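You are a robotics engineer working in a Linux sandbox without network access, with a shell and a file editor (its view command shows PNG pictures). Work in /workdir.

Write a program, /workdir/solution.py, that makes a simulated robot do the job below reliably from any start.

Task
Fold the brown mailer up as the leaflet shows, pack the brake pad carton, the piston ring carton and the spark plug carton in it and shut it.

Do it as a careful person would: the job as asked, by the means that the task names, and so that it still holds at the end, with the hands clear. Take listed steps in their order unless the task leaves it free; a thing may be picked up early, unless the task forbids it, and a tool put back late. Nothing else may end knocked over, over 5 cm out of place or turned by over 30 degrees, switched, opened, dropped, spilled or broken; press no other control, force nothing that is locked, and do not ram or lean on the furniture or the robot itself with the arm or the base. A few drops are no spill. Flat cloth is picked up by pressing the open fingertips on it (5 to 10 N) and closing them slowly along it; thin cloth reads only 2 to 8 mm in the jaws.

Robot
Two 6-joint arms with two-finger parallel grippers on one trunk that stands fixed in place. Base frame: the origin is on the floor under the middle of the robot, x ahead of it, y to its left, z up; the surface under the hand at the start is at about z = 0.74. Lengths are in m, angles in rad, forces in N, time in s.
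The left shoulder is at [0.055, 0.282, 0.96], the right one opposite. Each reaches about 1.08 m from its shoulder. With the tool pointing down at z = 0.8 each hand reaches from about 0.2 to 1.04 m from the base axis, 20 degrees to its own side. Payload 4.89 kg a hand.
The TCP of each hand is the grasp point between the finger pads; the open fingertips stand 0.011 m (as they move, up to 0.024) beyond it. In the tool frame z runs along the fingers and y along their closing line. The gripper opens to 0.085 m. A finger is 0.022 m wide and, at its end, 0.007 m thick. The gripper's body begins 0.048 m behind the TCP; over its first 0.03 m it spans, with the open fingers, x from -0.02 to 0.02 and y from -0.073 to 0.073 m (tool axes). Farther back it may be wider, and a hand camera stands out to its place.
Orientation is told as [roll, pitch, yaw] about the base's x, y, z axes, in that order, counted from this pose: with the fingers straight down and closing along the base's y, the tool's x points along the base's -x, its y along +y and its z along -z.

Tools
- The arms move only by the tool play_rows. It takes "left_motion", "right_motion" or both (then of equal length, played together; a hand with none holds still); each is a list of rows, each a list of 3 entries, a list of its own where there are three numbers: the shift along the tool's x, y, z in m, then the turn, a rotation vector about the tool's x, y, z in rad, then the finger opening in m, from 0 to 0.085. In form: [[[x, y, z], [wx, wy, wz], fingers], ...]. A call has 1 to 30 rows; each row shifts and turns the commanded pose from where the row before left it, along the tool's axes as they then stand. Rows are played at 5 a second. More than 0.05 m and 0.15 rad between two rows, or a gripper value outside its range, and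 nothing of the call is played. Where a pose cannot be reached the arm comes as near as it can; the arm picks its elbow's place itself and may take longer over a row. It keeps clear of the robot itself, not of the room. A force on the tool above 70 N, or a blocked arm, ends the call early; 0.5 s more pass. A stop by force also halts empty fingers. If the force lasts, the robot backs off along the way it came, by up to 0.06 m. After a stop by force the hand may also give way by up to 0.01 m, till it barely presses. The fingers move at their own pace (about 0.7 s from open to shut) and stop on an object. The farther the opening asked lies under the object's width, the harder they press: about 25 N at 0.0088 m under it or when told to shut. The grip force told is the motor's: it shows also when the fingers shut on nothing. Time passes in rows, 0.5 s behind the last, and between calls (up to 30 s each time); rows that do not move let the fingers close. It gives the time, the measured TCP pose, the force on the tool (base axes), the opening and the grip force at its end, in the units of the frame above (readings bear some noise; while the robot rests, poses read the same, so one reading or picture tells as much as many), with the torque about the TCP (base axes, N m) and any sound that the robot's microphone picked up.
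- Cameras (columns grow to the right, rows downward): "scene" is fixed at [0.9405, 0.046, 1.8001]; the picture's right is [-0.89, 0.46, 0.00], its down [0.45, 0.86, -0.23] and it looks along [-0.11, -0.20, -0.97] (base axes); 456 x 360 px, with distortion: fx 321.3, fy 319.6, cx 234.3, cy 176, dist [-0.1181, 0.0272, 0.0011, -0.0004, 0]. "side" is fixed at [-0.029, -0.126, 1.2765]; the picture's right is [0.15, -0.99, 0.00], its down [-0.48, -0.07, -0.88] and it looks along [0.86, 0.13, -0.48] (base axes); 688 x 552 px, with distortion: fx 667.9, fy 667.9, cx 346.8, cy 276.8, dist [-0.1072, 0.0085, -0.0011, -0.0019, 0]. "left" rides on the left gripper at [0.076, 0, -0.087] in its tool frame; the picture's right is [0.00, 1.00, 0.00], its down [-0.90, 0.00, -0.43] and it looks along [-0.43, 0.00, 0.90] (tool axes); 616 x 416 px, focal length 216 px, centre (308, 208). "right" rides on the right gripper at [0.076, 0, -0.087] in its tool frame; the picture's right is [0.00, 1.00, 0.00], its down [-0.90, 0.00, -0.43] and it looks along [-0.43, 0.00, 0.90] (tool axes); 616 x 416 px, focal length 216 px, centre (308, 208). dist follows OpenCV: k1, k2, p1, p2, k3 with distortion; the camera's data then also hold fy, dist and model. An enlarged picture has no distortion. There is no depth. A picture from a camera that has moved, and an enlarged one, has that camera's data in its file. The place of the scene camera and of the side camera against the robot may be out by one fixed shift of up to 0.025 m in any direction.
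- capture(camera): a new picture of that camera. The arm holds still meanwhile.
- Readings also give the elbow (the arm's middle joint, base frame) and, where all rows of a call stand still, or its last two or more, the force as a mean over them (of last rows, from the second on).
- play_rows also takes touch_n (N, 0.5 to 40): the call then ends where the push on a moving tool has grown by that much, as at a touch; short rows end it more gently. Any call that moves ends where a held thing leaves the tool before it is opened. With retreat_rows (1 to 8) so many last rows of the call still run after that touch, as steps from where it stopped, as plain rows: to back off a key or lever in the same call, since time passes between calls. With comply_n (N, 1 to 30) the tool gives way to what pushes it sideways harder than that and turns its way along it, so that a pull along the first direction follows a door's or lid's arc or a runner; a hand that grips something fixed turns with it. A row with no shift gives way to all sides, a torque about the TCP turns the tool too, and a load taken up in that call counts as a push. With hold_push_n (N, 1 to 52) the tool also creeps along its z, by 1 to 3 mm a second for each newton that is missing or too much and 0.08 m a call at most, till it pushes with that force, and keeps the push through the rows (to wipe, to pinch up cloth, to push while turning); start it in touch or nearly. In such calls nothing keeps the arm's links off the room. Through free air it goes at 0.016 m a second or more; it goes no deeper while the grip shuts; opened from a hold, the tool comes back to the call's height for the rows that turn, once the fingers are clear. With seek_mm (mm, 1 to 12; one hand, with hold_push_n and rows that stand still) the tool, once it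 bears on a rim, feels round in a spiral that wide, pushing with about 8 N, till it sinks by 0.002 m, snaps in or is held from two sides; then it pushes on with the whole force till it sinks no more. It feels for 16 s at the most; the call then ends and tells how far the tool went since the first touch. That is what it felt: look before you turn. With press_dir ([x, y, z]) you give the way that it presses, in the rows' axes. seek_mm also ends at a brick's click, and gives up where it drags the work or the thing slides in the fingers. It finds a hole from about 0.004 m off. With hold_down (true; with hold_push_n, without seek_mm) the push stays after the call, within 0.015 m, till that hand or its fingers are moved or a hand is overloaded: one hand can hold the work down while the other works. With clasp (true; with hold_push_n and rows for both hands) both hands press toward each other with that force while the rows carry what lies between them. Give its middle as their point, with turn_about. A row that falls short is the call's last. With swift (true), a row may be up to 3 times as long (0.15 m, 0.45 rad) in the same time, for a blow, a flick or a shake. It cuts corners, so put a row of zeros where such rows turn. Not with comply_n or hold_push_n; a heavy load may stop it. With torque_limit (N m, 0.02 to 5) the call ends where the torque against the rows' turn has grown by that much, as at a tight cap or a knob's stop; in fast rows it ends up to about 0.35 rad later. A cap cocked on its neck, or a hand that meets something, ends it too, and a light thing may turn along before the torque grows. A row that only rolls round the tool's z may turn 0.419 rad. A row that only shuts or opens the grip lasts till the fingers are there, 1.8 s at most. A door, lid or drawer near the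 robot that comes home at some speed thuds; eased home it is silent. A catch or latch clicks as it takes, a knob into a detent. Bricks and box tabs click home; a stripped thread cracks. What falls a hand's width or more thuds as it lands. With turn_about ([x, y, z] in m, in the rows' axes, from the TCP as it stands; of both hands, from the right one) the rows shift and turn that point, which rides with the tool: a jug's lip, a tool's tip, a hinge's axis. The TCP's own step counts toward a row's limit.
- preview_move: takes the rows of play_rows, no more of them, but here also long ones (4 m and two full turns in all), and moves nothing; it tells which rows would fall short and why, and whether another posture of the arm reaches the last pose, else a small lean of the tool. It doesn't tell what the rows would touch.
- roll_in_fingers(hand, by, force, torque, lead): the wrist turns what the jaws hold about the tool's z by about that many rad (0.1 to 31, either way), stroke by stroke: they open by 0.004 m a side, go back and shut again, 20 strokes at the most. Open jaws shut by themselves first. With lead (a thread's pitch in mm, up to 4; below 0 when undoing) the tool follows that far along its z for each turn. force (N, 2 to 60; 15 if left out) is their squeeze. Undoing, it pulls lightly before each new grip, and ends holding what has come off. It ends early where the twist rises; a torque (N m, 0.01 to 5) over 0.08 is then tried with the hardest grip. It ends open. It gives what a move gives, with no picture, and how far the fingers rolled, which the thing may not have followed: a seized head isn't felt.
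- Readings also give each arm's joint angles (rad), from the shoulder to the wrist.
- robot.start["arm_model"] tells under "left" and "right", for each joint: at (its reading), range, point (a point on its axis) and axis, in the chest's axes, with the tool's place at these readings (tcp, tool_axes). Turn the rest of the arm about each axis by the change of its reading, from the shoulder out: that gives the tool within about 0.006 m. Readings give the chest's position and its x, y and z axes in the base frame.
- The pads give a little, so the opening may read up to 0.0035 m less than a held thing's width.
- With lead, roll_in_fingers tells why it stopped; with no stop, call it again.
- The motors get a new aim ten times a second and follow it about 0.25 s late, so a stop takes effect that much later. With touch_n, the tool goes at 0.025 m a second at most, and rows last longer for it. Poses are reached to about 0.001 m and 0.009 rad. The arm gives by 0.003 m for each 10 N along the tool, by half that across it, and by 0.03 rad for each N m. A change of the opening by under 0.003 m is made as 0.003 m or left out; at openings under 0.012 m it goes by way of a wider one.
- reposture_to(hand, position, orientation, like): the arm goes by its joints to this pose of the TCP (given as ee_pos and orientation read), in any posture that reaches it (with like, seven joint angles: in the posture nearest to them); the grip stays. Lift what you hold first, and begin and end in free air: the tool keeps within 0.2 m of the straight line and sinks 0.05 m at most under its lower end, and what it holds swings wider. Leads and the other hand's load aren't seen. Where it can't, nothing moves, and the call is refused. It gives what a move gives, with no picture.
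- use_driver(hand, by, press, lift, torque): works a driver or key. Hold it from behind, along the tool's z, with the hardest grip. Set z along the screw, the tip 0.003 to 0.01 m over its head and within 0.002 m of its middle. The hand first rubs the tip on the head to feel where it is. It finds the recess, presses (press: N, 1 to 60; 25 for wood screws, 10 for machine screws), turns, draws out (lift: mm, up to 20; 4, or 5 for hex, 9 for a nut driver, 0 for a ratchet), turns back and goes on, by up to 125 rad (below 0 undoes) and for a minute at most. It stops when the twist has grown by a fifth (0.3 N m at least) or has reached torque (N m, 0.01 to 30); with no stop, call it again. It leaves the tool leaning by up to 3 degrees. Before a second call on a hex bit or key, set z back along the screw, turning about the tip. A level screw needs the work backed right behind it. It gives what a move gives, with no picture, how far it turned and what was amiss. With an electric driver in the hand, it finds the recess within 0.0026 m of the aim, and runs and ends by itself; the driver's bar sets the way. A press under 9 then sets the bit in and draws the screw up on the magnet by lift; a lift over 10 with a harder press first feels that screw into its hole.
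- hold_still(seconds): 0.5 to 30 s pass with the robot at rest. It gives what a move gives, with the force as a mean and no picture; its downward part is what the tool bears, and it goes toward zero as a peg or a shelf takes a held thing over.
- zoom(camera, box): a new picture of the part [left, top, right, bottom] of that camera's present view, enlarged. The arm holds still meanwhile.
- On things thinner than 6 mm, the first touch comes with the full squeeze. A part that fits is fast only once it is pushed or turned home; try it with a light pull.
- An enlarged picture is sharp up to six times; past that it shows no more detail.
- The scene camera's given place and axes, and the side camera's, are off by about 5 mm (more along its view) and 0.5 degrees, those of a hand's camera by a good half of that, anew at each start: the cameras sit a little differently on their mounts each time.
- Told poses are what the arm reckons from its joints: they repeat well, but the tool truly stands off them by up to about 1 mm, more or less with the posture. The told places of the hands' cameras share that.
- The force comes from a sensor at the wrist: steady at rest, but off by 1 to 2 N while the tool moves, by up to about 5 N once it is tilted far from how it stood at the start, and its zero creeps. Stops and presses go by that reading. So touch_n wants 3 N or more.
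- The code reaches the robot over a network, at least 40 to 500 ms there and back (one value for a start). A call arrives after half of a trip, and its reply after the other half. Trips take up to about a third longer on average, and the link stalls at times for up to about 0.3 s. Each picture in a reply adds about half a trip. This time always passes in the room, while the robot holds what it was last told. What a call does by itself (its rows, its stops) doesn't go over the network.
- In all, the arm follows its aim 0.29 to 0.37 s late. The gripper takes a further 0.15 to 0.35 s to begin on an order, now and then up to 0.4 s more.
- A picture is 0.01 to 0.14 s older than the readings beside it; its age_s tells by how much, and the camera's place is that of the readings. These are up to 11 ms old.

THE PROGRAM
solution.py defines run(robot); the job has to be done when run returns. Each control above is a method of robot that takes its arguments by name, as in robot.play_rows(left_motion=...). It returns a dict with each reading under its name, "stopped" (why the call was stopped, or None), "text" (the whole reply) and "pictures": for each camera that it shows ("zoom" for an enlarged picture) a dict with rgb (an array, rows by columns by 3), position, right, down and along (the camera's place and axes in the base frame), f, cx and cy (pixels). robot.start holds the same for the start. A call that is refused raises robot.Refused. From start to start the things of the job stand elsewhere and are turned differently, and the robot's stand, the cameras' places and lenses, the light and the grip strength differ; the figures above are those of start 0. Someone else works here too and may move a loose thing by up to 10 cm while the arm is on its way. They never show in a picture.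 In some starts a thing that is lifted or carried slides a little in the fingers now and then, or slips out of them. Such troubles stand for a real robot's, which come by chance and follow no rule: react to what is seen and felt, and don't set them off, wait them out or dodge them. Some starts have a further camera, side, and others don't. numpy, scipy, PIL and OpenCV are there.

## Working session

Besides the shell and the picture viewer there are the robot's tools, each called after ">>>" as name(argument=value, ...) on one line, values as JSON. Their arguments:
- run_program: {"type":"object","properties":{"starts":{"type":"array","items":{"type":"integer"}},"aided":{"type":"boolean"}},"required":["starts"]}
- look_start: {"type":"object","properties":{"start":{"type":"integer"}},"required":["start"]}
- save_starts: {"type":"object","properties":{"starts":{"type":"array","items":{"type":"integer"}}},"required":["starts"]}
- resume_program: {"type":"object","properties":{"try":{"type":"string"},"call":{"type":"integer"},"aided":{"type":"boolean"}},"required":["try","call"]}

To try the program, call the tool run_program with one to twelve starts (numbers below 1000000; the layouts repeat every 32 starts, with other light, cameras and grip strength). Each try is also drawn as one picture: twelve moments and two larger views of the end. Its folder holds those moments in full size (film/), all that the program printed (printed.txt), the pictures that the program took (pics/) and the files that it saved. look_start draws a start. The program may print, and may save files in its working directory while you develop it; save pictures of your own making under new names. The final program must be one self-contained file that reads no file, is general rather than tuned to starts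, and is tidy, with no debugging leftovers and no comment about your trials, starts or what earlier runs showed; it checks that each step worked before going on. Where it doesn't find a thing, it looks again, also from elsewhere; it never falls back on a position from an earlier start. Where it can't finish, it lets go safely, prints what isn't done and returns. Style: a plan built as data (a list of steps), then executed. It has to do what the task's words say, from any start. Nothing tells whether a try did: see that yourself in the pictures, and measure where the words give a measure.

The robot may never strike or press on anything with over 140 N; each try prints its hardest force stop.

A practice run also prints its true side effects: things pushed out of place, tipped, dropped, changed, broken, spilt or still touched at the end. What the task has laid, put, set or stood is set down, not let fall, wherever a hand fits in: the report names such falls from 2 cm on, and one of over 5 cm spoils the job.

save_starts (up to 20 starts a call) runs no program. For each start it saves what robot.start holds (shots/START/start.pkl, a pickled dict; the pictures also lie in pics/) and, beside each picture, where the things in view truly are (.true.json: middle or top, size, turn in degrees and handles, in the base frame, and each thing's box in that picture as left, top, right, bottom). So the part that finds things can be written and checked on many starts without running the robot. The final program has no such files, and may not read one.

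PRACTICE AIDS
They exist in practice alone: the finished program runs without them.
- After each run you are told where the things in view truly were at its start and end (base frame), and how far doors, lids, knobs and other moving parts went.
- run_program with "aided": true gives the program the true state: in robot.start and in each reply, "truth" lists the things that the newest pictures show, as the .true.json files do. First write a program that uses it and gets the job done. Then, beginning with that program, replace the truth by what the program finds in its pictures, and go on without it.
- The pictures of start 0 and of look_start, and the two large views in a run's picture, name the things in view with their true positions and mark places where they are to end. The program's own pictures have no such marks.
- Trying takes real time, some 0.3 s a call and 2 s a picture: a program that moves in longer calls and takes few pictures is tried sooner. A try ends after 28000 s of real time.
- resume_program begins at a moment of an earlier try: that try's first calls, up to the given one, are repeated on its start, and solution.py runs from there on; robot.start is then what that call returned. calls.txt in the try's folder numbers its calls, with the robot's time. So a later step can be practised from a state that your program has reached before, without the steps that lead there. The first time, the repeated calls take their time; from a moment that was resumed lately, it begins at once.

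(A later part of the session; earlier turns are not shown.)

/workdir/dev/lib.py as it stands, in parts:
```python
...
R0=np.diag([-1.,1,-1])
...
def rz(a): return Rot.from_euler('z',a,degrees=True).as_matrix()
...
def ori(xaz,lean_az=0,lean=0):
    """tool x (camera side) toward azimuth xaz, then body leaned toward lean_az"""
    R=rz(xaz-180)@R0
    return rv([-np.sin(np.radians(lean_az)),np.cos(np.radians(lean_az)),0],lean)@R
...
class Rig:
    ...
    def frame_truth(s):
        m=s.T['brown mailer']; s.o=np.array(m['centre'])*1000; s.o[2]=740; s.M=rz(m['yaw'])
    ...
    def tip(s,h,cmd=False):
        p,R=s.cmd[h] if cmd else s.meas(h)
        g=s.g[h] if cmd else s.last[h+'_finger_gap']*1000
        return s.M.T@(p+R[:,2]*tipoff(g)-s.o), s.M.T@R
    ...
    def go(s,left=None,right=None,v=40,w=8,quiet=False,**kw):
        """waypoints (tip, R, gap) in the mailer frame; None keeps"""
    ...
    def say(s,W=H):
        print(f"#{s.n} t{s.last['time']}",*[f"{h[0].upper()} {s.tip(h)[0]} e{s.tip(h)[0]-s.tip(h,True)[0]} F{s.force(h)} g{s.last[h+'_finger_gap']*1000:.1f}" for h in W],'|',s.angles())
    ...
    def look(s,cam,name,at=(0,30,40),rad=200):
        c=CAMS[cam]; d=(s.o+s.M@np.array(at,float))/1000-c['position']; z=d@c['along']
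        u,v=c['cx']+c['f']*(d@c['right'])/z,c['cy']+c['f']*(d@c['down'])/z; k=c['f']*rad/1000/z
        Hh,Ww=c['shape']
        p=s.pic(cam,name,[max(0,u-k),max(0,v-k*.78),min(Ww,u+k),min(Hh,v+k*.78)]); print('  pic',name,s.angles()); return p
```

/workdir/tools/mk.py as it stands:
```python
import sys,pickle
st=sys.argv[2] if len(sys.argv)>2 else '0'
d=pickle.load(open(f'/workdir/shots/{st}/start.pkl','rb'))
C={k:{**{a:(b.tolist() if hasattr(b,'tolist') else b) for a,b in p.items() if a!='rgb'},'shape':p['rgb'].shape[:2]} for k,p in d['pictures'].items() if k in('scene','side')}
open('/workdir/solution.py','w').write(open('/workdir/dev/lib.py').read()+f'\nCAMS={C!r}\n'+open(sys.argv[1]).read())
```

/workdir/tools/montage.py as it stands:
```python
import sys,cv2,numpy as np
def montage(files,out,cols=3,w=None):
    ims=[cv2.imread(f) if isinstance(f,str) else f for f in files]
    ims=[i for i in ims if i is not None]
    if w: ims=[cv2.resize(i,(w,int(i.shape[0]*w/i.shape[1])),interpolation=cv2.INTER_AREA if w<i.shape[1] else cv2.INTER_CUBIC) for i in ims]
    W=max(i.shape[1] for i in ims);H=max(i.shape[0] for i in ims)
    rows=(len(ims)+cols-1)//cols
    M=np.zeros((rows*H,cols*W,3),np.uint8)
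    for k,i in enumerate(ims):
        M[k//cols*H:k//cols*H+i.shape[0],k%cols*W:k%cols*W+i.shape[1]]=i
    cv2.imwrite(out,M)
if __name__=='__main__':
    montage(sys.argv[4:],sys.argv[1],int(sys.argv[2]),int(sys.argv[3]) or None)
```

>>> run_program(starts=[0], aided=true)

```text
start 0: the program ran to its end; ended at 22 s after 21 calls; force stops 0; side effects: none; picture: runs/004_start0/film.png
truly, at the start (base frame, m): brown mailer middle [0.65, -0.071, 0.741], turned -64.0 degrees; brake pad carton middle [0.593, 0.181, 0.751], turned 7.0 degrees; brown mailer inside top [0.653, -0.07, 0.743], turned -64.0 degrees; piston ring carton middle [0.832, 0.18, 0.749], turned -100.0 degrees; spark plug carton middle [0.953, -0.205, 0.752], turned 57.0 degrees; brown mailer right inner wall middle [0.729, -0.237, 0.741], turned to 0.0 degrees (shut 90.0, open 0.0); brown mailer right wall top middle [0.716, -0.211, 0.741], turned to 0.0 degrees (shut 90.0, open 0.0); brown mailer right outer wall middle [0.704, -0.184, 0.741], turned to -0.0 degrees (shut 90.0, open 0.0); brown mailer right front ear middle [0.626, -0.217, 0.741], turned to -0.0 degrees (shut 90.0, open 0.0); brown mailer left inner wall middle [0.57, 0.095, 0.741], turned to 0.0 degrees (shut 90.0, open 0.0); brown mailer right back ear middle [0.778, -0.144, 0.741], turned to 0.0 degrees (shut 90.0, open 0.0); brown mailer left back ear middle [0.673, 0.074, 0.741], turned to 0.0 degrees (shut 90.0, open 0.0); brown mailer left wall top middle [0.583, 0.068, 0.741], turned to 0.0 degrees (shut 90.0, open 0.0); brown mailer left lid wing middle [0.758, 0.098, 0.741], turned to 0.0 degrees (shut 90.0, open 0.0); brown mailer left outer wall middle [0.596, 0.041, 0.741], turned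 to -0.0 degrees (shut 90.0, open 0.0); brown mailer front wall middle [0.573, -0.108, 0.741], turned to 0.0 degrees (shut 90.0, open 0.0)
truly, at the end (base frame, m): brown mailer middle [0.65, -0.071, 0.741], turned -64.0 degrees; brake pad carton middle [0.593, 0.181, 0.751], turned 7.0 degrees; brown mailer inside top [0.653, -0.07, 0.743], turned -64.0 degrees; piston ring carton middle [0.832, 0.18, 0.749], turned -100.0 degrees; spark plug carton middle [0.953, -0.205, 0.752], turned 57.0 degrees; brown mailer left front ear middle [0.521, 0.001, 0.741], turned to -0.0 degrees (shut 90.0, open 0.0); brown mailer front wall middle [0.573, -0.108, 0.741], turned to 0.0 degrees (shut 90.0, open 0.0); brown mailer left outer wall middle [0.596, 0.041, 0.741], turned to -0.0 degrees (shut 90.0, open 0.0); brown mailer left wall top middle [0.583, 0.068, 0.741], turned to 0.0 degrees (shut 90.0, open 0.0); brown mailer left inner wall middle [0.57, 0.095, 0.741], turned to 0.0 degrees (shut 90.0, open 0.0); brown mailer right inner wall middle [0.729, -0.237, 0.741], turned to 0.0 degrees (shut 90.0, open 0.0); brown mailer right wall top middle [0.716, -0.211, 0.741], turned to 0.0 degrees (shut 90.0, open 0.0); brown mailer right outer wall middle [0.704, -0.184, 0.741], turned to -0.0 degrees (shut 90.0, open 0.0); brown mailer right front ear middle [0.626, -0.217, 0.741], turned to -0.0 degrees (shut 90.0, open 0.0); brown mailer left back ear middle [0.673, 0.074, 0.741], turned to 0.0 degrees (shut 90.0, open 0.0); brown mailer back wall middle [0.727, -0.034, 0.741], turned to -0.0 degrees (shut 90.0, open 0.0)
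truly, parts that move: brown mailer right inner wall turns from 90 (shut) to 0 (open) degrees: 0 at the start, 0 to 0 on the way, 0 at the end; brown mailer right wall top turns from 90 (shut) to 0 (open) degrees: 0 at the start, 0 to 0 on the way, 0 at the end; brown mailer right outer wall turns from 90 (shut) to 0 (open) degrees: -0 at the start, -0 to -0 on the way, -0 at the end; brown mailer right front ear turns from 90 (shut) to 0 (open) degrees: -0 at the start, -0 to -0 on the way, -0 at the end; brown mailer left inner wall turns from 90 (shut) to 0 (open) degrees: 0 at the start, 0 to 0 on the way, 0 at the end; brown mailer right back ear turns from 90 (shut) to 0 (open) degrees: 0 at the start, 0 to 0 on the way, 0 at the end; brown mailer left back ear turns from 90 (shut) to 0 (open) degrees: 0 at the start, 0 to 0 on the way, 0 at the end; brown mailer left wall top turns from 90 (shut) to 0 (open) degrees: 0 at the start, 0 to 0 on the way, 0 at the end
#1 t2.3 L [  0.   96.1 179. ] e[ 0.  -0.3  0.2] F[ 0.   0.5 -0.4] g85.2 |  @(0,0,1) -64 tilt0
#4 t4.4 L [-110.2    6.8   68.9] e[-0.2  0.4  0. ] F[-0.   1.1 -0.7] g85.2 |  @(0,0,1) -64 tilt0
#7 t6.8 L [-60.4 206.6  69.1] e[-0.4  0.2  0.2] F[-0.1  0.2 -0.5] g85.2 |  @(0,0,1) -64 tilt0
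#10 t9.7 L [ -0.    0.8 169.5] e[-0.   0.8 -0.5] F[ 0.6  0.3 -0.2] g0.0 |  @(150,-21,1) -64 tilt0
#11 t11.0 L [  0.1   0.6 169.5] e[ 0.1  0.6 -0.5] F[ 0.1  0.3 -0.4] g0.0 |  @(150,-21,1) -64 tilt0
  pic grip0  @(150,-21,1) -64 tilt0
[0.5083, -0.0482, 0.9324] [0.0, 0.347, 0.14]
#13 t12.8 L [ -0.    0.3 170.1] e[-0.   0.3  0.1] F[ 0.3 -0.3 -1. ] g84.8 |  @(150,-21,1) -64 tilt0
#14 t14.1 L [ -0.    0.3 170. ] e[-0.   0.3 -0. ] F[ 0.1 -0.6 -0.7] g84.8 |  @(150,-21,1) -64 tilt0
  pic grip1  @(150,-21,1) -64 tilt0
[0.5037, -0.0492, 0.9204] [0.001, 0.347, 0.141]
#16 t15.9 L [ -0.1   0.5 169.9] e[-0.1  0.5 -0.1] F[-0.3  0.1 -0.7] g40.0 |  @(150,-21,1) -64 tilt0
#17 t17.2 L [ -0.1   0.5 169.8] e[-0.1  0.5 -0.2] F[-0.3  0.1 -0.8] g40.0 |  @(150,-21,1) -64 tilt0
  pic grip2  @(150,-21,1) -64 tilt0
[0.5072, -0.0485, 0.9302] [0.0, 0.346, 0.14]
#19 t20.5 L [  0.    0.6 169.6] e[ 0.   0.6 -0.4] F[ 0.  -0.1 -1.1] g0.0 |  @(150,-21,1) -64 tilt0
#20 t21.9 L [ -0.    0.6 169.6] e[-0.   0.6 -0.4] F[ 0.   0.2 -0.7] g0.0 |  @(150,-21,1) -64 tilt0
  pic grip3  @(150,-21,1) -64 tilt0
[0.5082, -0.0483, 0.9324] [0.349, 0.0, 1.709]
```

```bash
cd /workdir; d=$(ls -d runs/* | tail -1); cat $d/printed.txt; python3 tools/montage.py tmp/m.png 2 800 $d/grip?.png $d/topz?.png
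```

```text
#1 t2.3 L [  0.   96.1 179. ] e[ 0.  -0.3  0.2] F[ 0.   0.5 -0.4] g85.2 |  @(0,0,1) -64 tilt0
#4 t4.4 L [-110.2    6.8   68.9] e[-0.2  0.4  0. ] F[-0.   1.1 -0.7] g85.2 |  @(0,0,1) -64 tilt0
#7 t6.8 L [-60.4 206.6  69.1] e[-0.4  0.2  0.2] F[-0.1  0.2 -0.5] g85.2 |  @(0,0,1) -64 tilt0
#10 t9.7 L [ -0.    0.8 169.5] e[-0.   0.8 -0.5] F[ 0.6  0.3 -0.2] g0.0 |  @(150,-21,1) -64 tilt0
#11 t11.0 L [  0.1   0.6 169.5] e[ 0.1  0.6 -0.5] F[ 0.1  0.3 -0.4] g0.0 |  @(150,-21,1) -64 tilt0
  pic grip0  @(150,-21,1) -64 tilt0
[0.5083, -0.0482, 0.9324] [0.0, 0.347, 0.14]
#13 t12.8 L [ -0.    0.3 170.1] e[-0.   0.3  0.1] F[ 0.3 -0.3 -1. ] g84.8 |  @(150,-21,1) -64 tilt0
#14 t14.1 L [ -0.    0.3 170. ] e[-0.   0.3 -0. ] F[ 0.1 -0.6 -0.7] g84.8 |  @(150,-21,1) -64 tilt0
  pic grip1  @(150,-21,1) -64 tilt0
[0.5037, -0.0492, 0.9204] [0.001, 0.347, 0.141]
#16 t15.9 L [ -0.1   0.5 169.9] e[-0.1  0.5 -0.1] F[-0.3  0.1 -0.7] g40.0 |  @(150,-21,1) -64 tilt0
#17 t17.2 L [ -0.1   0.5 169.8] e[-0.1  0.5 -0.2] F[-0.3  0.1 -0.8] g40.0 |  @(150,-21,1) -64 tilt0
  pic grip2  @(150,-21,1) -64 tilt0
[0.5072, -0.0485, 0.9302] [0.0, 0.346, 0.14]
#19 t20.5 L [  0.    0.6 169.6] e[ 0.   0.6 -0.4] F[ 0.  -0.1 -1.1] g0.0 |  @(150,-21,1) -64 tilt0
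#20 t21.9 L [ -0.    0.6 169.6] e[-0.   0.6 -0.4] F[ 0.   0.2 -0.7] g0.0 |  @(150,-21,1) -64 tilt0
  pic grip3  @(150,-21,1) -64 tilt0
[0.5082, -0.0483, 0.9324] [0.349, 0.0, 1.709]
```

View /workdir/tmp/m.png

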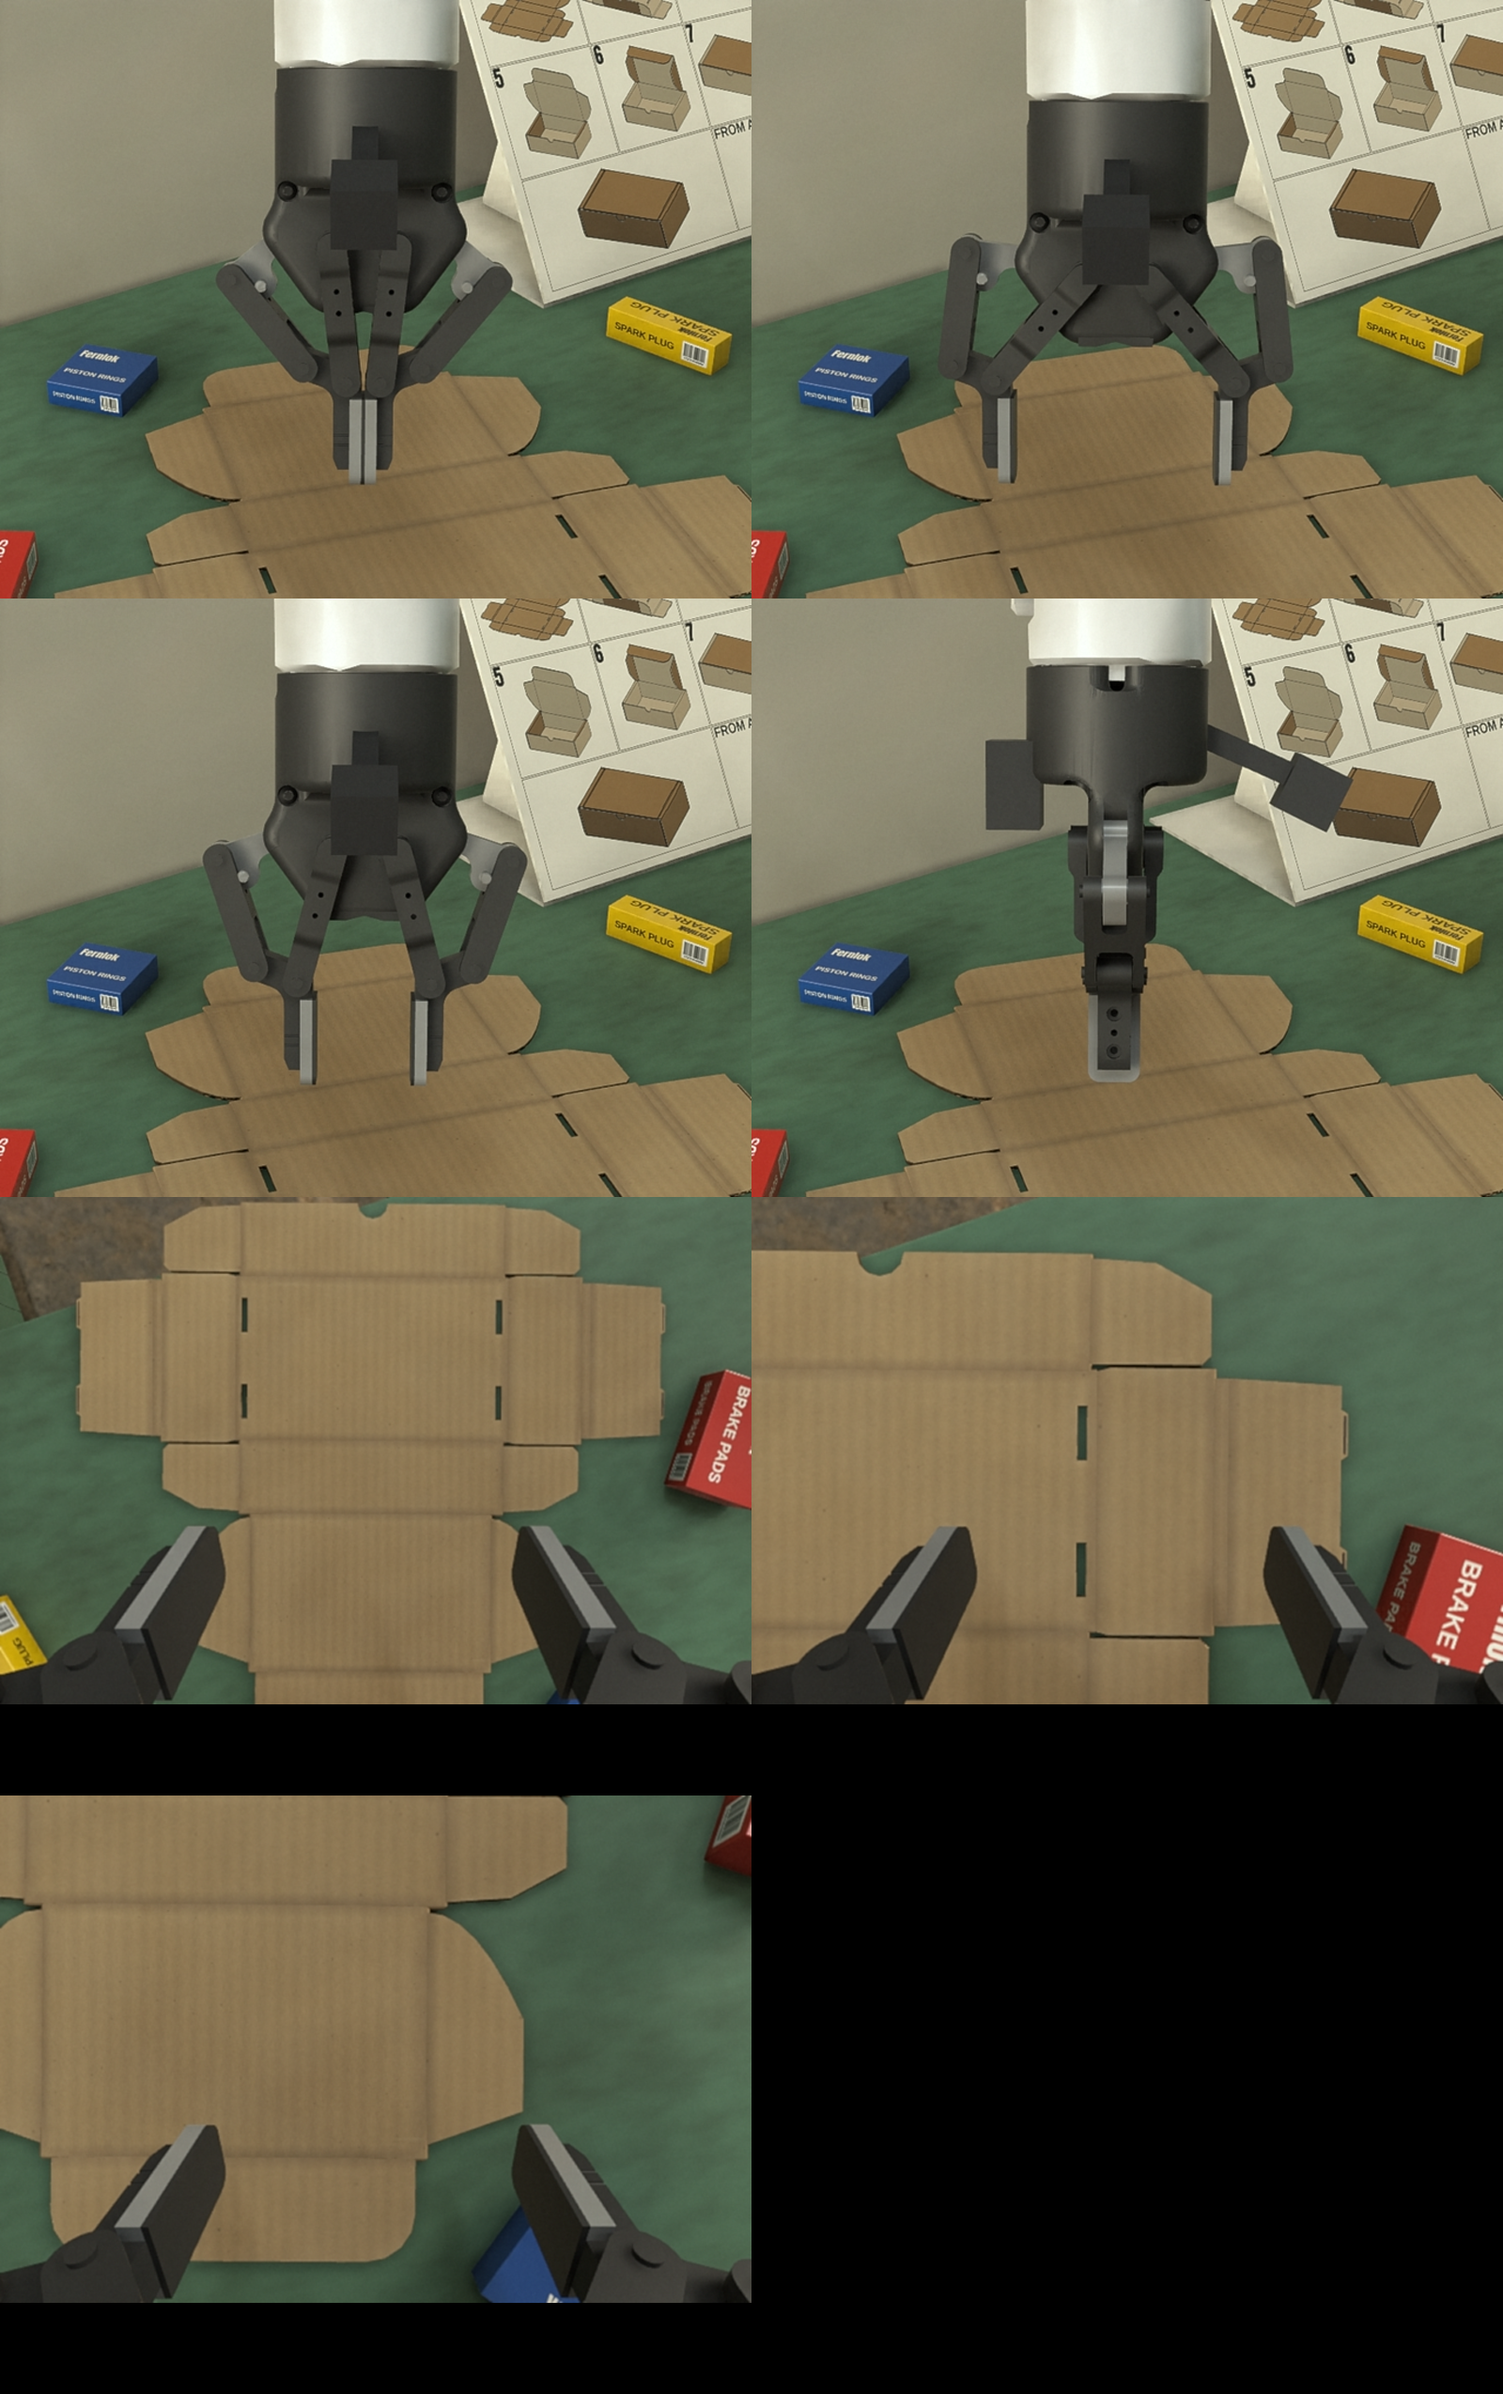

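```bash
cd /workdir && cat > tools/rect.py <<'E'
import numpy as np,cv2,pickle
def rect(p,o,ex,ey,xr,yr,s=3,grid=20):
    X,Y=np.meshgrid(np.arange(xr[0],xr[1],1/s),np.arange(yr[1],yr[0],-1/s))
    P=(np.array(o)+X[...,None]*np.array(ex)+Y[...,None]*np.array(ey))/1000-p['position']
    z=P@p['along'];u=p['cx']+p['f']*(P@p['right'])/z-.5;v=p['cy']+p['f']*(P@p['down'])/z-.5
    im=cv2.remap(p['rgb'][:,:,::-1].copy(),u.astype('f'),v.astype('f'),cv2.INTER_CUBIC)
    if grid:
        ov=im.copy()
        for x in range(-(-xr[0]//grid)*grid,xr[1],grid):
            c=int((x-xr[0])*s);cv2.line(ov,(c,0),(c,9999),(255,255,0),1);cv2.putText(im,str(x),(c+1,12),0,.4,(0,255,255),1)
        for y in range(-(-yr[0]//grid)*grid,yr[1],grid):
            c=int((yr[1]-y)*s);cv2.line(ov,(0,c),(9999,c),(255,255,0),1);cv2.putText(im,str(y),(1,c-2),0,.4,(0,255,255),1)
        im=cv2.addWeighted(im,.7,ov,.3,0)
    return im
E
python3 - <<'E'
import sys;sys.path[:0]=['tools','dev']
from rect import *;from lib import *;from montage import *
d='runs/004_start0/';L=lambda n:pickle.load(open(d+n+'.pkl','rb'))
M=rz(-64.3);o=[650,-71,743]
a=rect(L('topz1'),o,M[:,0],M[:,1],(-220,20),(-120,70),4)
b=rect(L('topz2'),o,M[:,0],M[:,1],(-220,20),(90,280),4)
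R=Rot.from_euler('xyz',[0.0, 0.347, 0.14]).as_matrix()@R0
c=rect(L('grip0'),[508.3,-48.2,932.4],R[:,1],-R[:,2],(-120,120),(-40,150),4)
R=Rot.from_euler('xyz',[0.349, 0.0, 1.709]).as_matrix()@R0
e=rect(L('grip3'),[508.3,-48.2,932.4],R[:,0],-R[:,2],(-120,120),(-40,150),4)
montage([a,b,c,e],'tmp/m.png',2)
E
```

```text
(no output)
```

View /workdir/tmp/m.png

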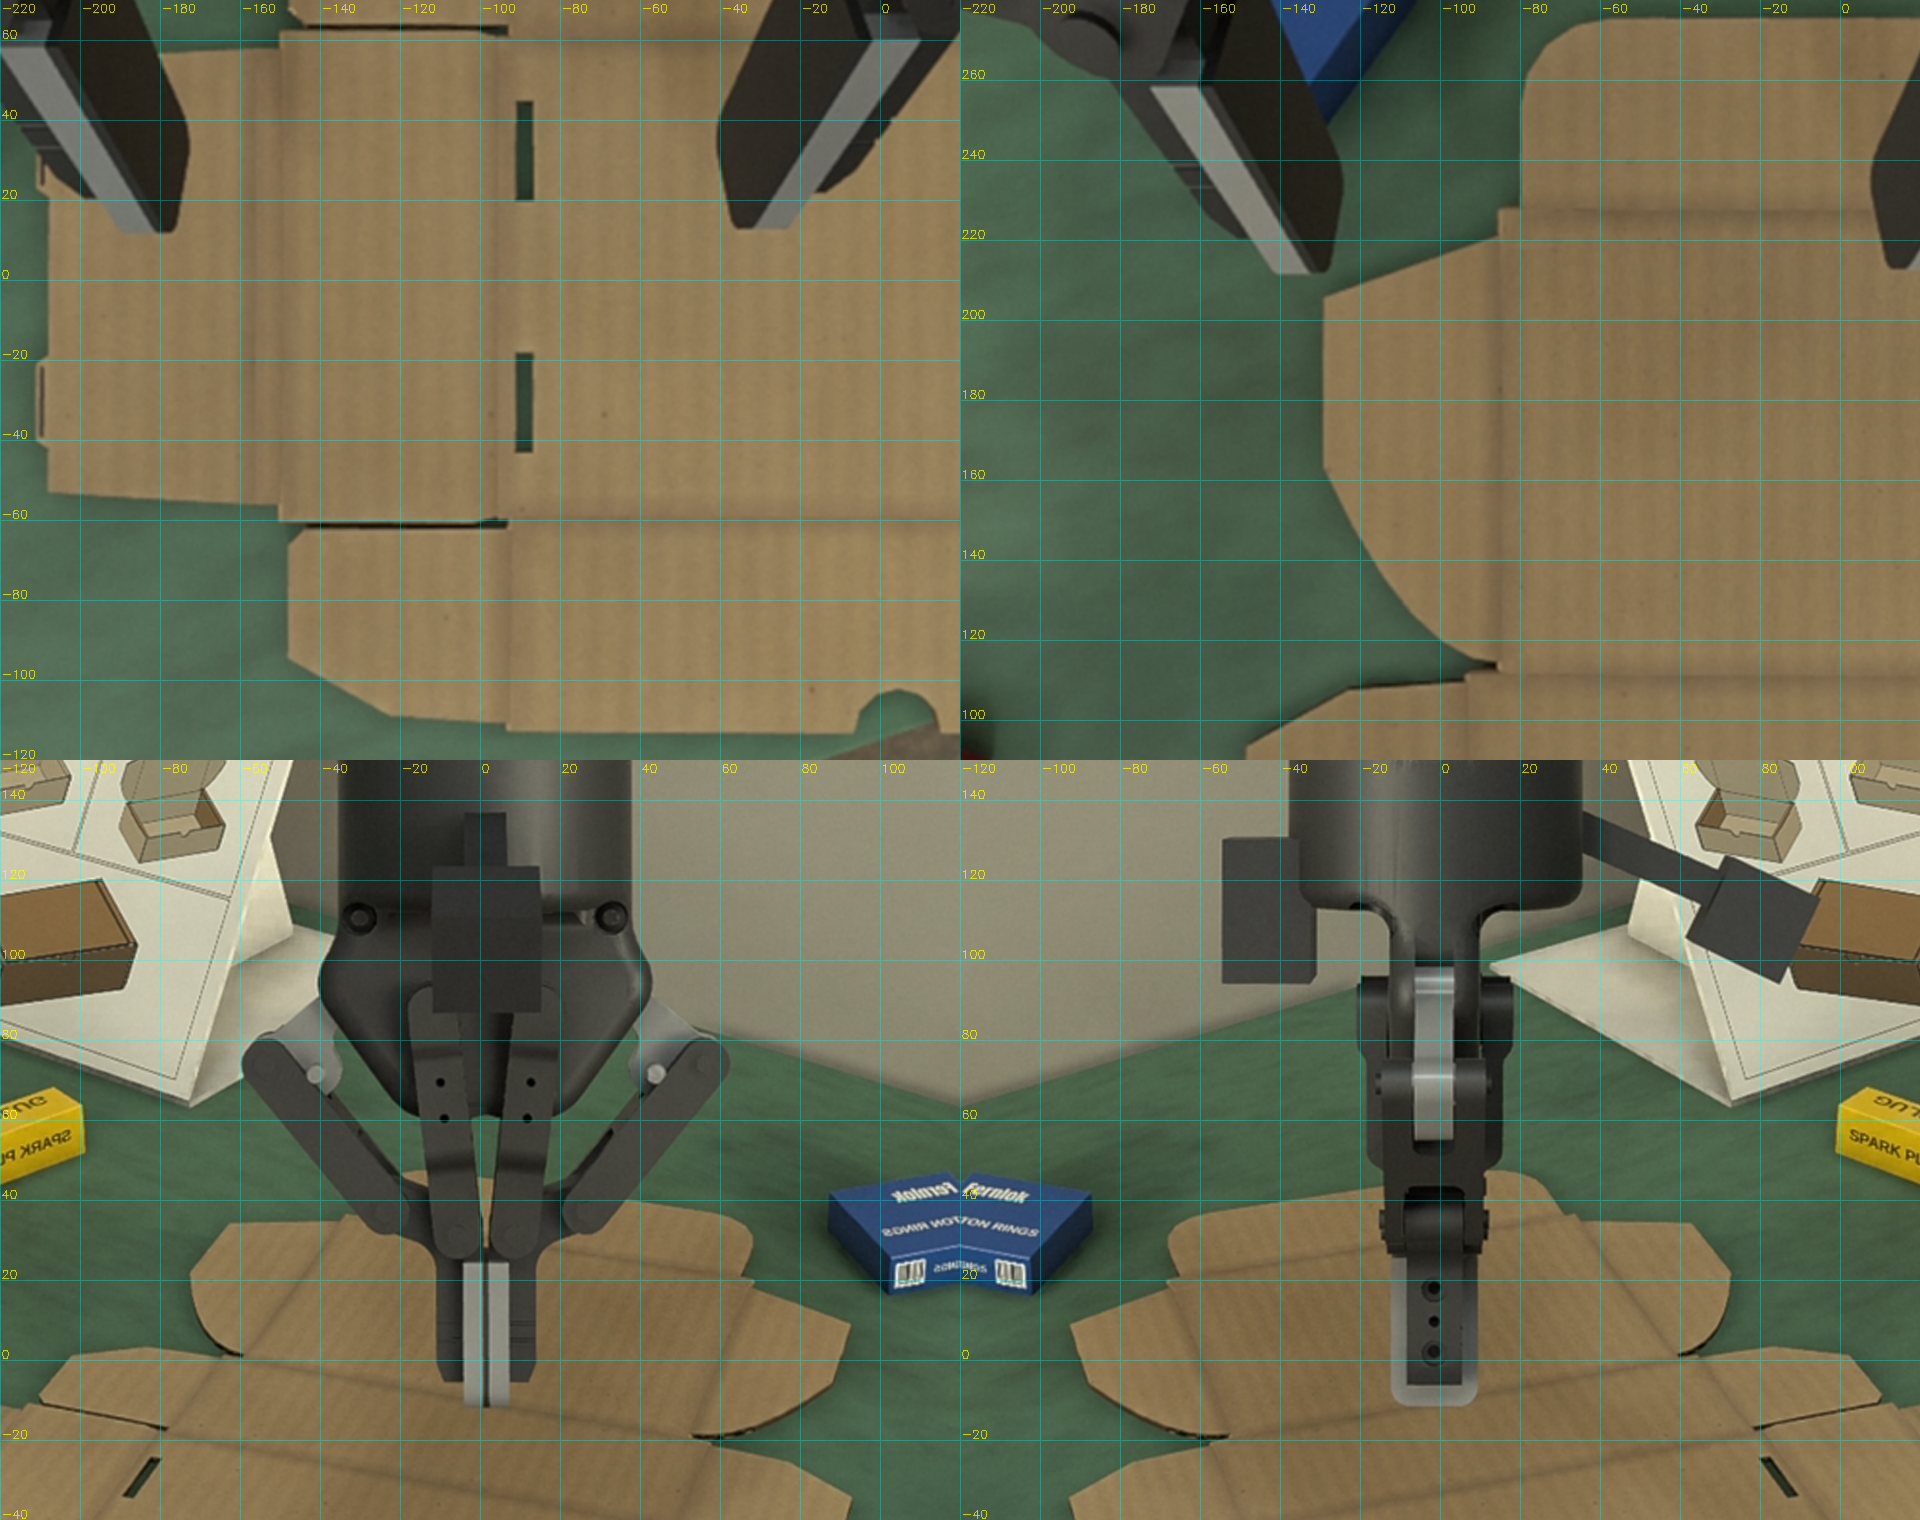

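```bash
cd /workdir && cat > dev/e2.py <<'E'
def run(robot):
    g=Rig(robot); g.frame_truth()
    RL=ori(180,180,25); RR=ori(-90,-90,10)
    g.go(left=([-70,30,120],RL,0),right=([50,-135,120],RR,0))
    g.go(left=([-70,30,20],RL,0),right=([50,-135,15],RR,0))
    g.go(left=([-70,30,-5],RL,0),v=2,touch_n=10)
    g.go(left=[None]*2)
    g.go(right=([50,-135,-5],RR,0),v=1,touch_n=3)
    g.go(right=[None]*2)
    z=g.tip('right')[0][2]+1.0
    g.go(right=[([50,-135,z],),None,None])
    g.go(right=([50,-120,z],),v=1,touch_n=3)
    g.go(right=[None]*2)
    y=g.tip('right')[0][1]
    g.look('side','a0',(0,-60,30),130)
    for a in (5,15,30):
        r=np.radians(a)
        g.go(right=[([50,y+54.5*(1-np.cos(r))+a*.05,z+54.5*np.sin(r)],),None,None],v=2)
        g.look('side',f'a{a}',(0,-60,30),130)
    g.go(right=[([50,-150,z+30],),None,None],v=10)
    g.look('side',f'b',(0,-60,30),130)
    g.say()
E
python3 tools/mk.py dev/e2.py 13; cat > tools/last.sh <<'E'
#!/bin/bash
# usage: last.sh cols width names...
cd /workdir; d=$(ls -d runs/* | tail -1); cat $d/printed.txt | cut -c1-260
c=$1; w=$2; shift; shift; f=""
if [ $# -eq 0 ]; then f=$(ls -tr $d/*.png | grep -v film.png); else for n in "$@"; do f="$f $(ls $d/$n.png)"; done; fi
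[ -n "$c" ] && python3 tools/montage.py tmp/m.png $c $w $f; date
E
chmod +x tools/last.sh
```

```text
(no output)
```

>>> run_program(starts=[13], aided=true)

```text
start 13: the program ran to its end; ended at 29 s after 18 calls; force stops 0; side effects: mailer is still touched; picture: runs/005_start13/film.png
truly, at the start (base frame, m): brown mailer middle [0.77, -0.047, 0.741], turned -45.0 degrees; brake pad carton middle [0.56, 0.174, 0.751], turned -88.0 degrees; brown mailer inside top [0.773, -0.044, 0.743], turned -45.0 degrees; piston ring carton middle [0.737, 0.234, 0.749], turned 24.0 degrees; spark plug carton middle [0.96, -0.347, 0.752], turned -93.0 degrees; brown mailer right front ear middle [0.796, -0.192, 0.741], turned to -0.0 degrees (shut 90.0, open 0.0); brown mailer front wall middle [0.71, -0.107, 0.741], turned to 0.0 degrees (shut 90.0, open 0.0); brown mailer left inner wall middle [0.64, 0.084, 0.741], turned to 0.0 degrees (shut 90.0, open 0.0); brown mailer left wall top middle [0.661, 0.063, 0.741], turned to 0.0 degrees (shut 90.0, open 0.0); brown mailer left back ear middle [0.745, 0.098, 0.741], turned to 0.0 degrees (shut 90.0, open 0.0); brown mailer left outer wall middle [0.682, 0.042, 0.741], turned to -0.0 degrees (shut 90.0, open 0.0); brown mailer left front ear middle [0.625, -0.021, 0.741], turned to -0.0 degrees (shut 90.0, open 0.0); brown mailer right outer wall middle [0.859, -0.135, 0.741], turned to -0.0 degrees (shut 90.0, open 0.0); brown mailer left lid wing middle [0.817, 0.149, 0.741], turned to 0.0 degrees (shut 90.0, open 0.0); brown mailer right wall top middle [0.88, -0.157, 0.741], turned to 0.0 degrees (shut 90.0, open 0.0); brown mailer right inner wall middle [0.9, -0.177, 0.741], turned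 to 0.0 degrees (shut 90.0, open 0.0)
truly, at the end (base frame, m): brown mailer middle [0.77, -0.047, 0.741], turned -45.0 degrees; brake pad carton middle [0.56, 0.174, 0.751], turned -88.0 degrees; brown mailer inside top [0.773, -0.044, 0.743], turned -45.0 degrees; piston ring carton middle [0.737, 0.234, 0.749], turned 24.0 degrees; spark plug carton middle [0.96, -0.347, 0.752], turned -93.0 degrees; brown mailer left outer wall middle [0.682, 0.042, 0.742], turned to 0.0 degrees (shut 90.0, open 0.0); brown mailer left back ear middle [0.745, 0.098, 0.742], turned to 0.0 degrees (shut 90.0, open 0.0); brown mailer left wall top middle [0.661, 0.063, 0.742], turned to -0.0 degrees (shut 90.0, open 0.0); brown mailer front wall middle [0.71, -0.107, 0.742], turned to -0.0 degrees (shut 90.0, open 0.0); brown mailer back wall middle [0.831, 0.014, 0.742], turned to 0.0 degrees (shut 90.0, open 0.0); brown mailer left inner wall middle [0.64, 0.084, 0.742], turned to -0.0 degrees (shut 90.0, open 0.0); brown mailer right front ear middle [0.796, -0.192, 0.742], turned to -0.0 degrees (shut 90.0, open 0.0); brown mailer left front ear middle [0.625, -0.021, 0.742], turned to 0.0 degrees (shut 90.0, open 0.0); brown mailer left lid wing middle [0.817, 0.149, 0.742], turned to -0.0 degrees (shut 90.0, open 0.0); brown mailer lid middle [0.891, 0.073, 0.742], turned to -0.0 degrees (shut 90.0, open 0.0); brown mailer right outer wall middle [0.859, -0.135, 0.741], turned to -0.0 degrees (shut 90.0, open 0.0)
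truly, parts that move: brown mailer right front ear turns from 90 (shut) to 0 (open) degrees: -0 at the start, -0 to -0 on the way, -0 at the end; brown mailer front wall turns from 90 (shut) to 0 (open) degrees: 0 at the start, 0 to 0 on the way, -0 at the end; brown mailer left inner wall turns from 90 (shut) to 0 (open) degrees: 0 at the start, 0 to 0 on the way, -0 at the end; brown mailer left wall top turns from 90 (shut) to 0 (open) degrees: 0 at the start, 0 to 0 on the way, -0 at the end; brown mailer left back ear turns from 90 (shut) to 0 (open) degrees: 0 at the start, 0 to 0 on the way, 0 at the end; brown mailer left outer wall turns from 90 (shut) to 0 (open) degrees: -0 at the start, -0 to -0 on the way, 0 at the end; brown mailer left front ear turns from 90 (shut) to 0 (open) degrees: -0 at the start, -0 to -0 on the way, 0 at the end; brown mailer right outer wall turns from 90 (shut) to 0 (open) degrees: -0 at the start, -0 to -0 on the way, -0 at the end
#1 t2.5 L [-70.1  30.  121.4] e[-0.1  0.   1.4] F[-1.2  0.5 -0.5] g0.0 R [  49.6 -134.7  120.7] e[-0.4  0.3  0.7] F[0.7 0.  0.1] g0.0 |  @(0,0,1) -45 tilt0
#2 t4.0 L [-69.6  30.7  20.5] e[0.4 0.7 0.5] F[-0.9  0.6 -0.4] g0.0 R [  50.3 -135.1   15.2] e[ 0.3 -0.1  0.2] F[ 1.8 -0.6  0.6] g0.0 |  @(0,0,1) -45 tilt0
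   >> ["stopped in row 12 (left hand): the force on the tool changed by as much as was asked; the commanded pose now lies on the row's line, as far along as the tool got"]
#3 t7.0 L [-69.6  30.4   7.9] e[0. 0. 0.] F[-1.2  0.9  0.2] g0.0 |  @(0,0,1) -45 tilt0
#4 t8.1 L [-69.6  30.4   7.9] e[0. 0. 0.] F[-1.3  1.   0.7] g0.0 |  @(0,0,1) -45 tilt0
   >> ["stopped in row 15 (right hand): the force on the tool changed by as much as was asked; the commanded pose now lies on the row's line, as far along as the tool got"]
#5 t11.8 R [  49.9 -135.8    1.5] e[0. 0. 0.] F[1.3 0.3 0.7] g0.0 |  @(0,0,1) -45 tilt0
#6 t13.0 R [  50.  -135.8    1.5] e[ 0.1 -0.1  0. ] F[1.3 0.2 0.4] g0.0 |  @(0,0,1) -45 tilt0
#7 t14.3 R [  49.9 -134.5    2.8] e[-0.1  0.5  0.3] F[ 1.  -0.4  0.5] g0.0 |  @(0,0,1) -45 tilt0
#8 t18.1 R [  50.1 -119.5    2.6] e[0.1 0.5 0.1] F[ 1.3 -0.9 -0.1] g0.0 |  @(0,0,1) -45 tilt0
#9 t19.2 R [  50.  -119.4    2.6] e[0.  0.6 0.1] F[ 1.3 -0.8 -0.2] g0.0 |  @(0,0,1) -45 tilt0
  pic a0  @(0,0,1) -45 tilt0
#11 t21.3 R [  50.2 -118.5    6.8] e[ 0.2  0.5 -0.4] F[ 1.3 -0.7 -0.4] g0.0 |  @(0,0,1) -45 tilt0
  pic a5  @(0,0,1) -45 tilt0
#13 t23.7 R [  49.9 -116.2   16.4] e[-0.1  0.6 -0.2] F[ 1.6 -0.6  0.2] g0.0 |  @(0,0,1) -45 tilt0
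  pic a15  @(0,0,1) -45 tilt0
#15 t26.8 R [  49.6 -111.2   29.9] e[-0.4 -0.6  0.1] F[ 1.1 -0.5 -0.4] g0.0 |  @(0,0,1) -45 tilt0
  pic a30  @(0,0,1) -45 tilt0
#17 t29.0 R [  49.7 -150.5   32.7] e[-0.3 -0.5  0.2] F[1.1 0.  0.2] g0.0 |  @(0,0,1) -45 tilt0
  pic b  @(0,0,2) -45 tilt0
#18 t29.0 L [-69.7  30.2   8. ] e[-0.1 -0.2  0.1] F[-1.3  0.8  0. ] g0.0 R [  49.7 -150.5   32.7] e[-0.3 -0.5  0.2] F[1.1 0.  0.2] g0.0 |  @(0,0,2) -45 tilt0
```

```bash
cd /workdir && tools/last.sh 3 500 a0 a5 a15 a30 b
```

```text
#1 t2.5 L [-70.1  30.  121.4] e[-0.1  0.   1.4] F[-1.2  0.5 -0.5] g0.0 R [  49.6 -134.7  120.7] e[-0.4  0.3  0.7] F[0.7 0.  0.1] g0.0 |  @(0,0,1) -45 tilt0
#2 t4.0 L [-69.6  30.7  20.5] e[0.4 0.7 0.5] F[-0.9  0.6 -0.4] g0.0 R [  50.3 -135.1   15.2] e[ 0.3 -0.1  0.2] F[ 1.8 -0.6  0.6] g0.0 |  @(0,0,1) -45 tilt0
   >> ["stopped in row 12 (left hand): the force on the tool changed by as much as was asked; the commanded pose now lies on the row's line, as far along as the tool got"]
#3 t7.0 L [-69.6  30.4   7.9] e[0. 0. 0.] F[-1.2  0.9  0.2] g0.0 |  @(0,0,1) -45 tilt0
#4 t8.1 L [-69.6  30.4   7.9] e[0. 0. 0.] F[-1.3  1.   0.7] g0.0 |  @(0,0,1) -45 tilt0
   >> ["stopped in row 15 (right hand): the force on the tool changed by as much as was asked; the commanded pose now lies on the row's line, as far along as the tool got"]
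#5 t11.8 R [  49.9 -135.8    1.5] e[0. 0. 0.] F[1.3 0.3 0.7] g0.0 |  @(0,0,1) -45 tilt0
#6 t13.0 R [  50.  -135.8    1.5] e[ 0.1 -0.1  0. ] F[1.3 0.2 0.4] g0.0 |  @(0,0,1) -45 tilt0
#7 t14.3 R [  49.9 -134.5    2.8] e[-0.1  0.5  0.3] F[ 1.  -0.4  0.5] g0.0 |  @(0,0,1) -45 tilt0
#8 t18.1 R [  50.1 -119.5    2.6] e[0.1 0.5 0.1] F[ 1.3 -0.9 -0.1] g0.0 |  @(0,0,1) -45 tilt0
#9 t19.2 R [  50.  -119.4    2.6] e[0.  0.6 0.1] F[ 1.3 -0.8 -0.2] g0.0 |  @(0,0,1) -45 tilt0
  pic a0  @(0,0,1) -45 tilt0
#11 t21.3 R [  50.2 -118.5    6.8] e[ 0.2  0.5 -0.4] F[ 1.3 -0.7 -0.4] g0.0 |  @(0,0,1) -45 tilt0
  pic a5  @(0,0,1) -45 tilt0
#13 t23.7 R [  49.9 -116.2   16.4] e[-0.1  0.6 -0.2] F[ 1.6 -0.6  0.2] g0.0 |  @(0,0,1) -45 tilt0
  pic a15  @(0,0,1) -45 tilt0
#15 t26.8 R [  49.6 -111.2   29.9] e[-0.4 -0.6  0.1] F[ 1.1 -0.5 -0.4] g0.0 |  @(0,0,1) -45 tilt0
  pic a30  @(0,0,1) -45 tilt0
#17 t29.0 R [  49.7 -150.5   32.7] e[-0.3 -0.5  0.2] F[1.1 0.  0.2] g0.0 |  @(0,0,1) -45 tilt0
  pic b  @(0,0,2) -45 tilt0
#18 t29.0 L [-69.7  30.2   8. ] e[-0.1 -0.2  0.1] F[-1.3  0.8  0. ] g0.0 R [  49.7 -150.5   32.7] e[-0.3 -0.5  0.2] F[1.1 0.  0.2] g0.0 |  @(0,0,2) -45 tilt0
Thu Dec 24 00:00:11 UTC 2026
```

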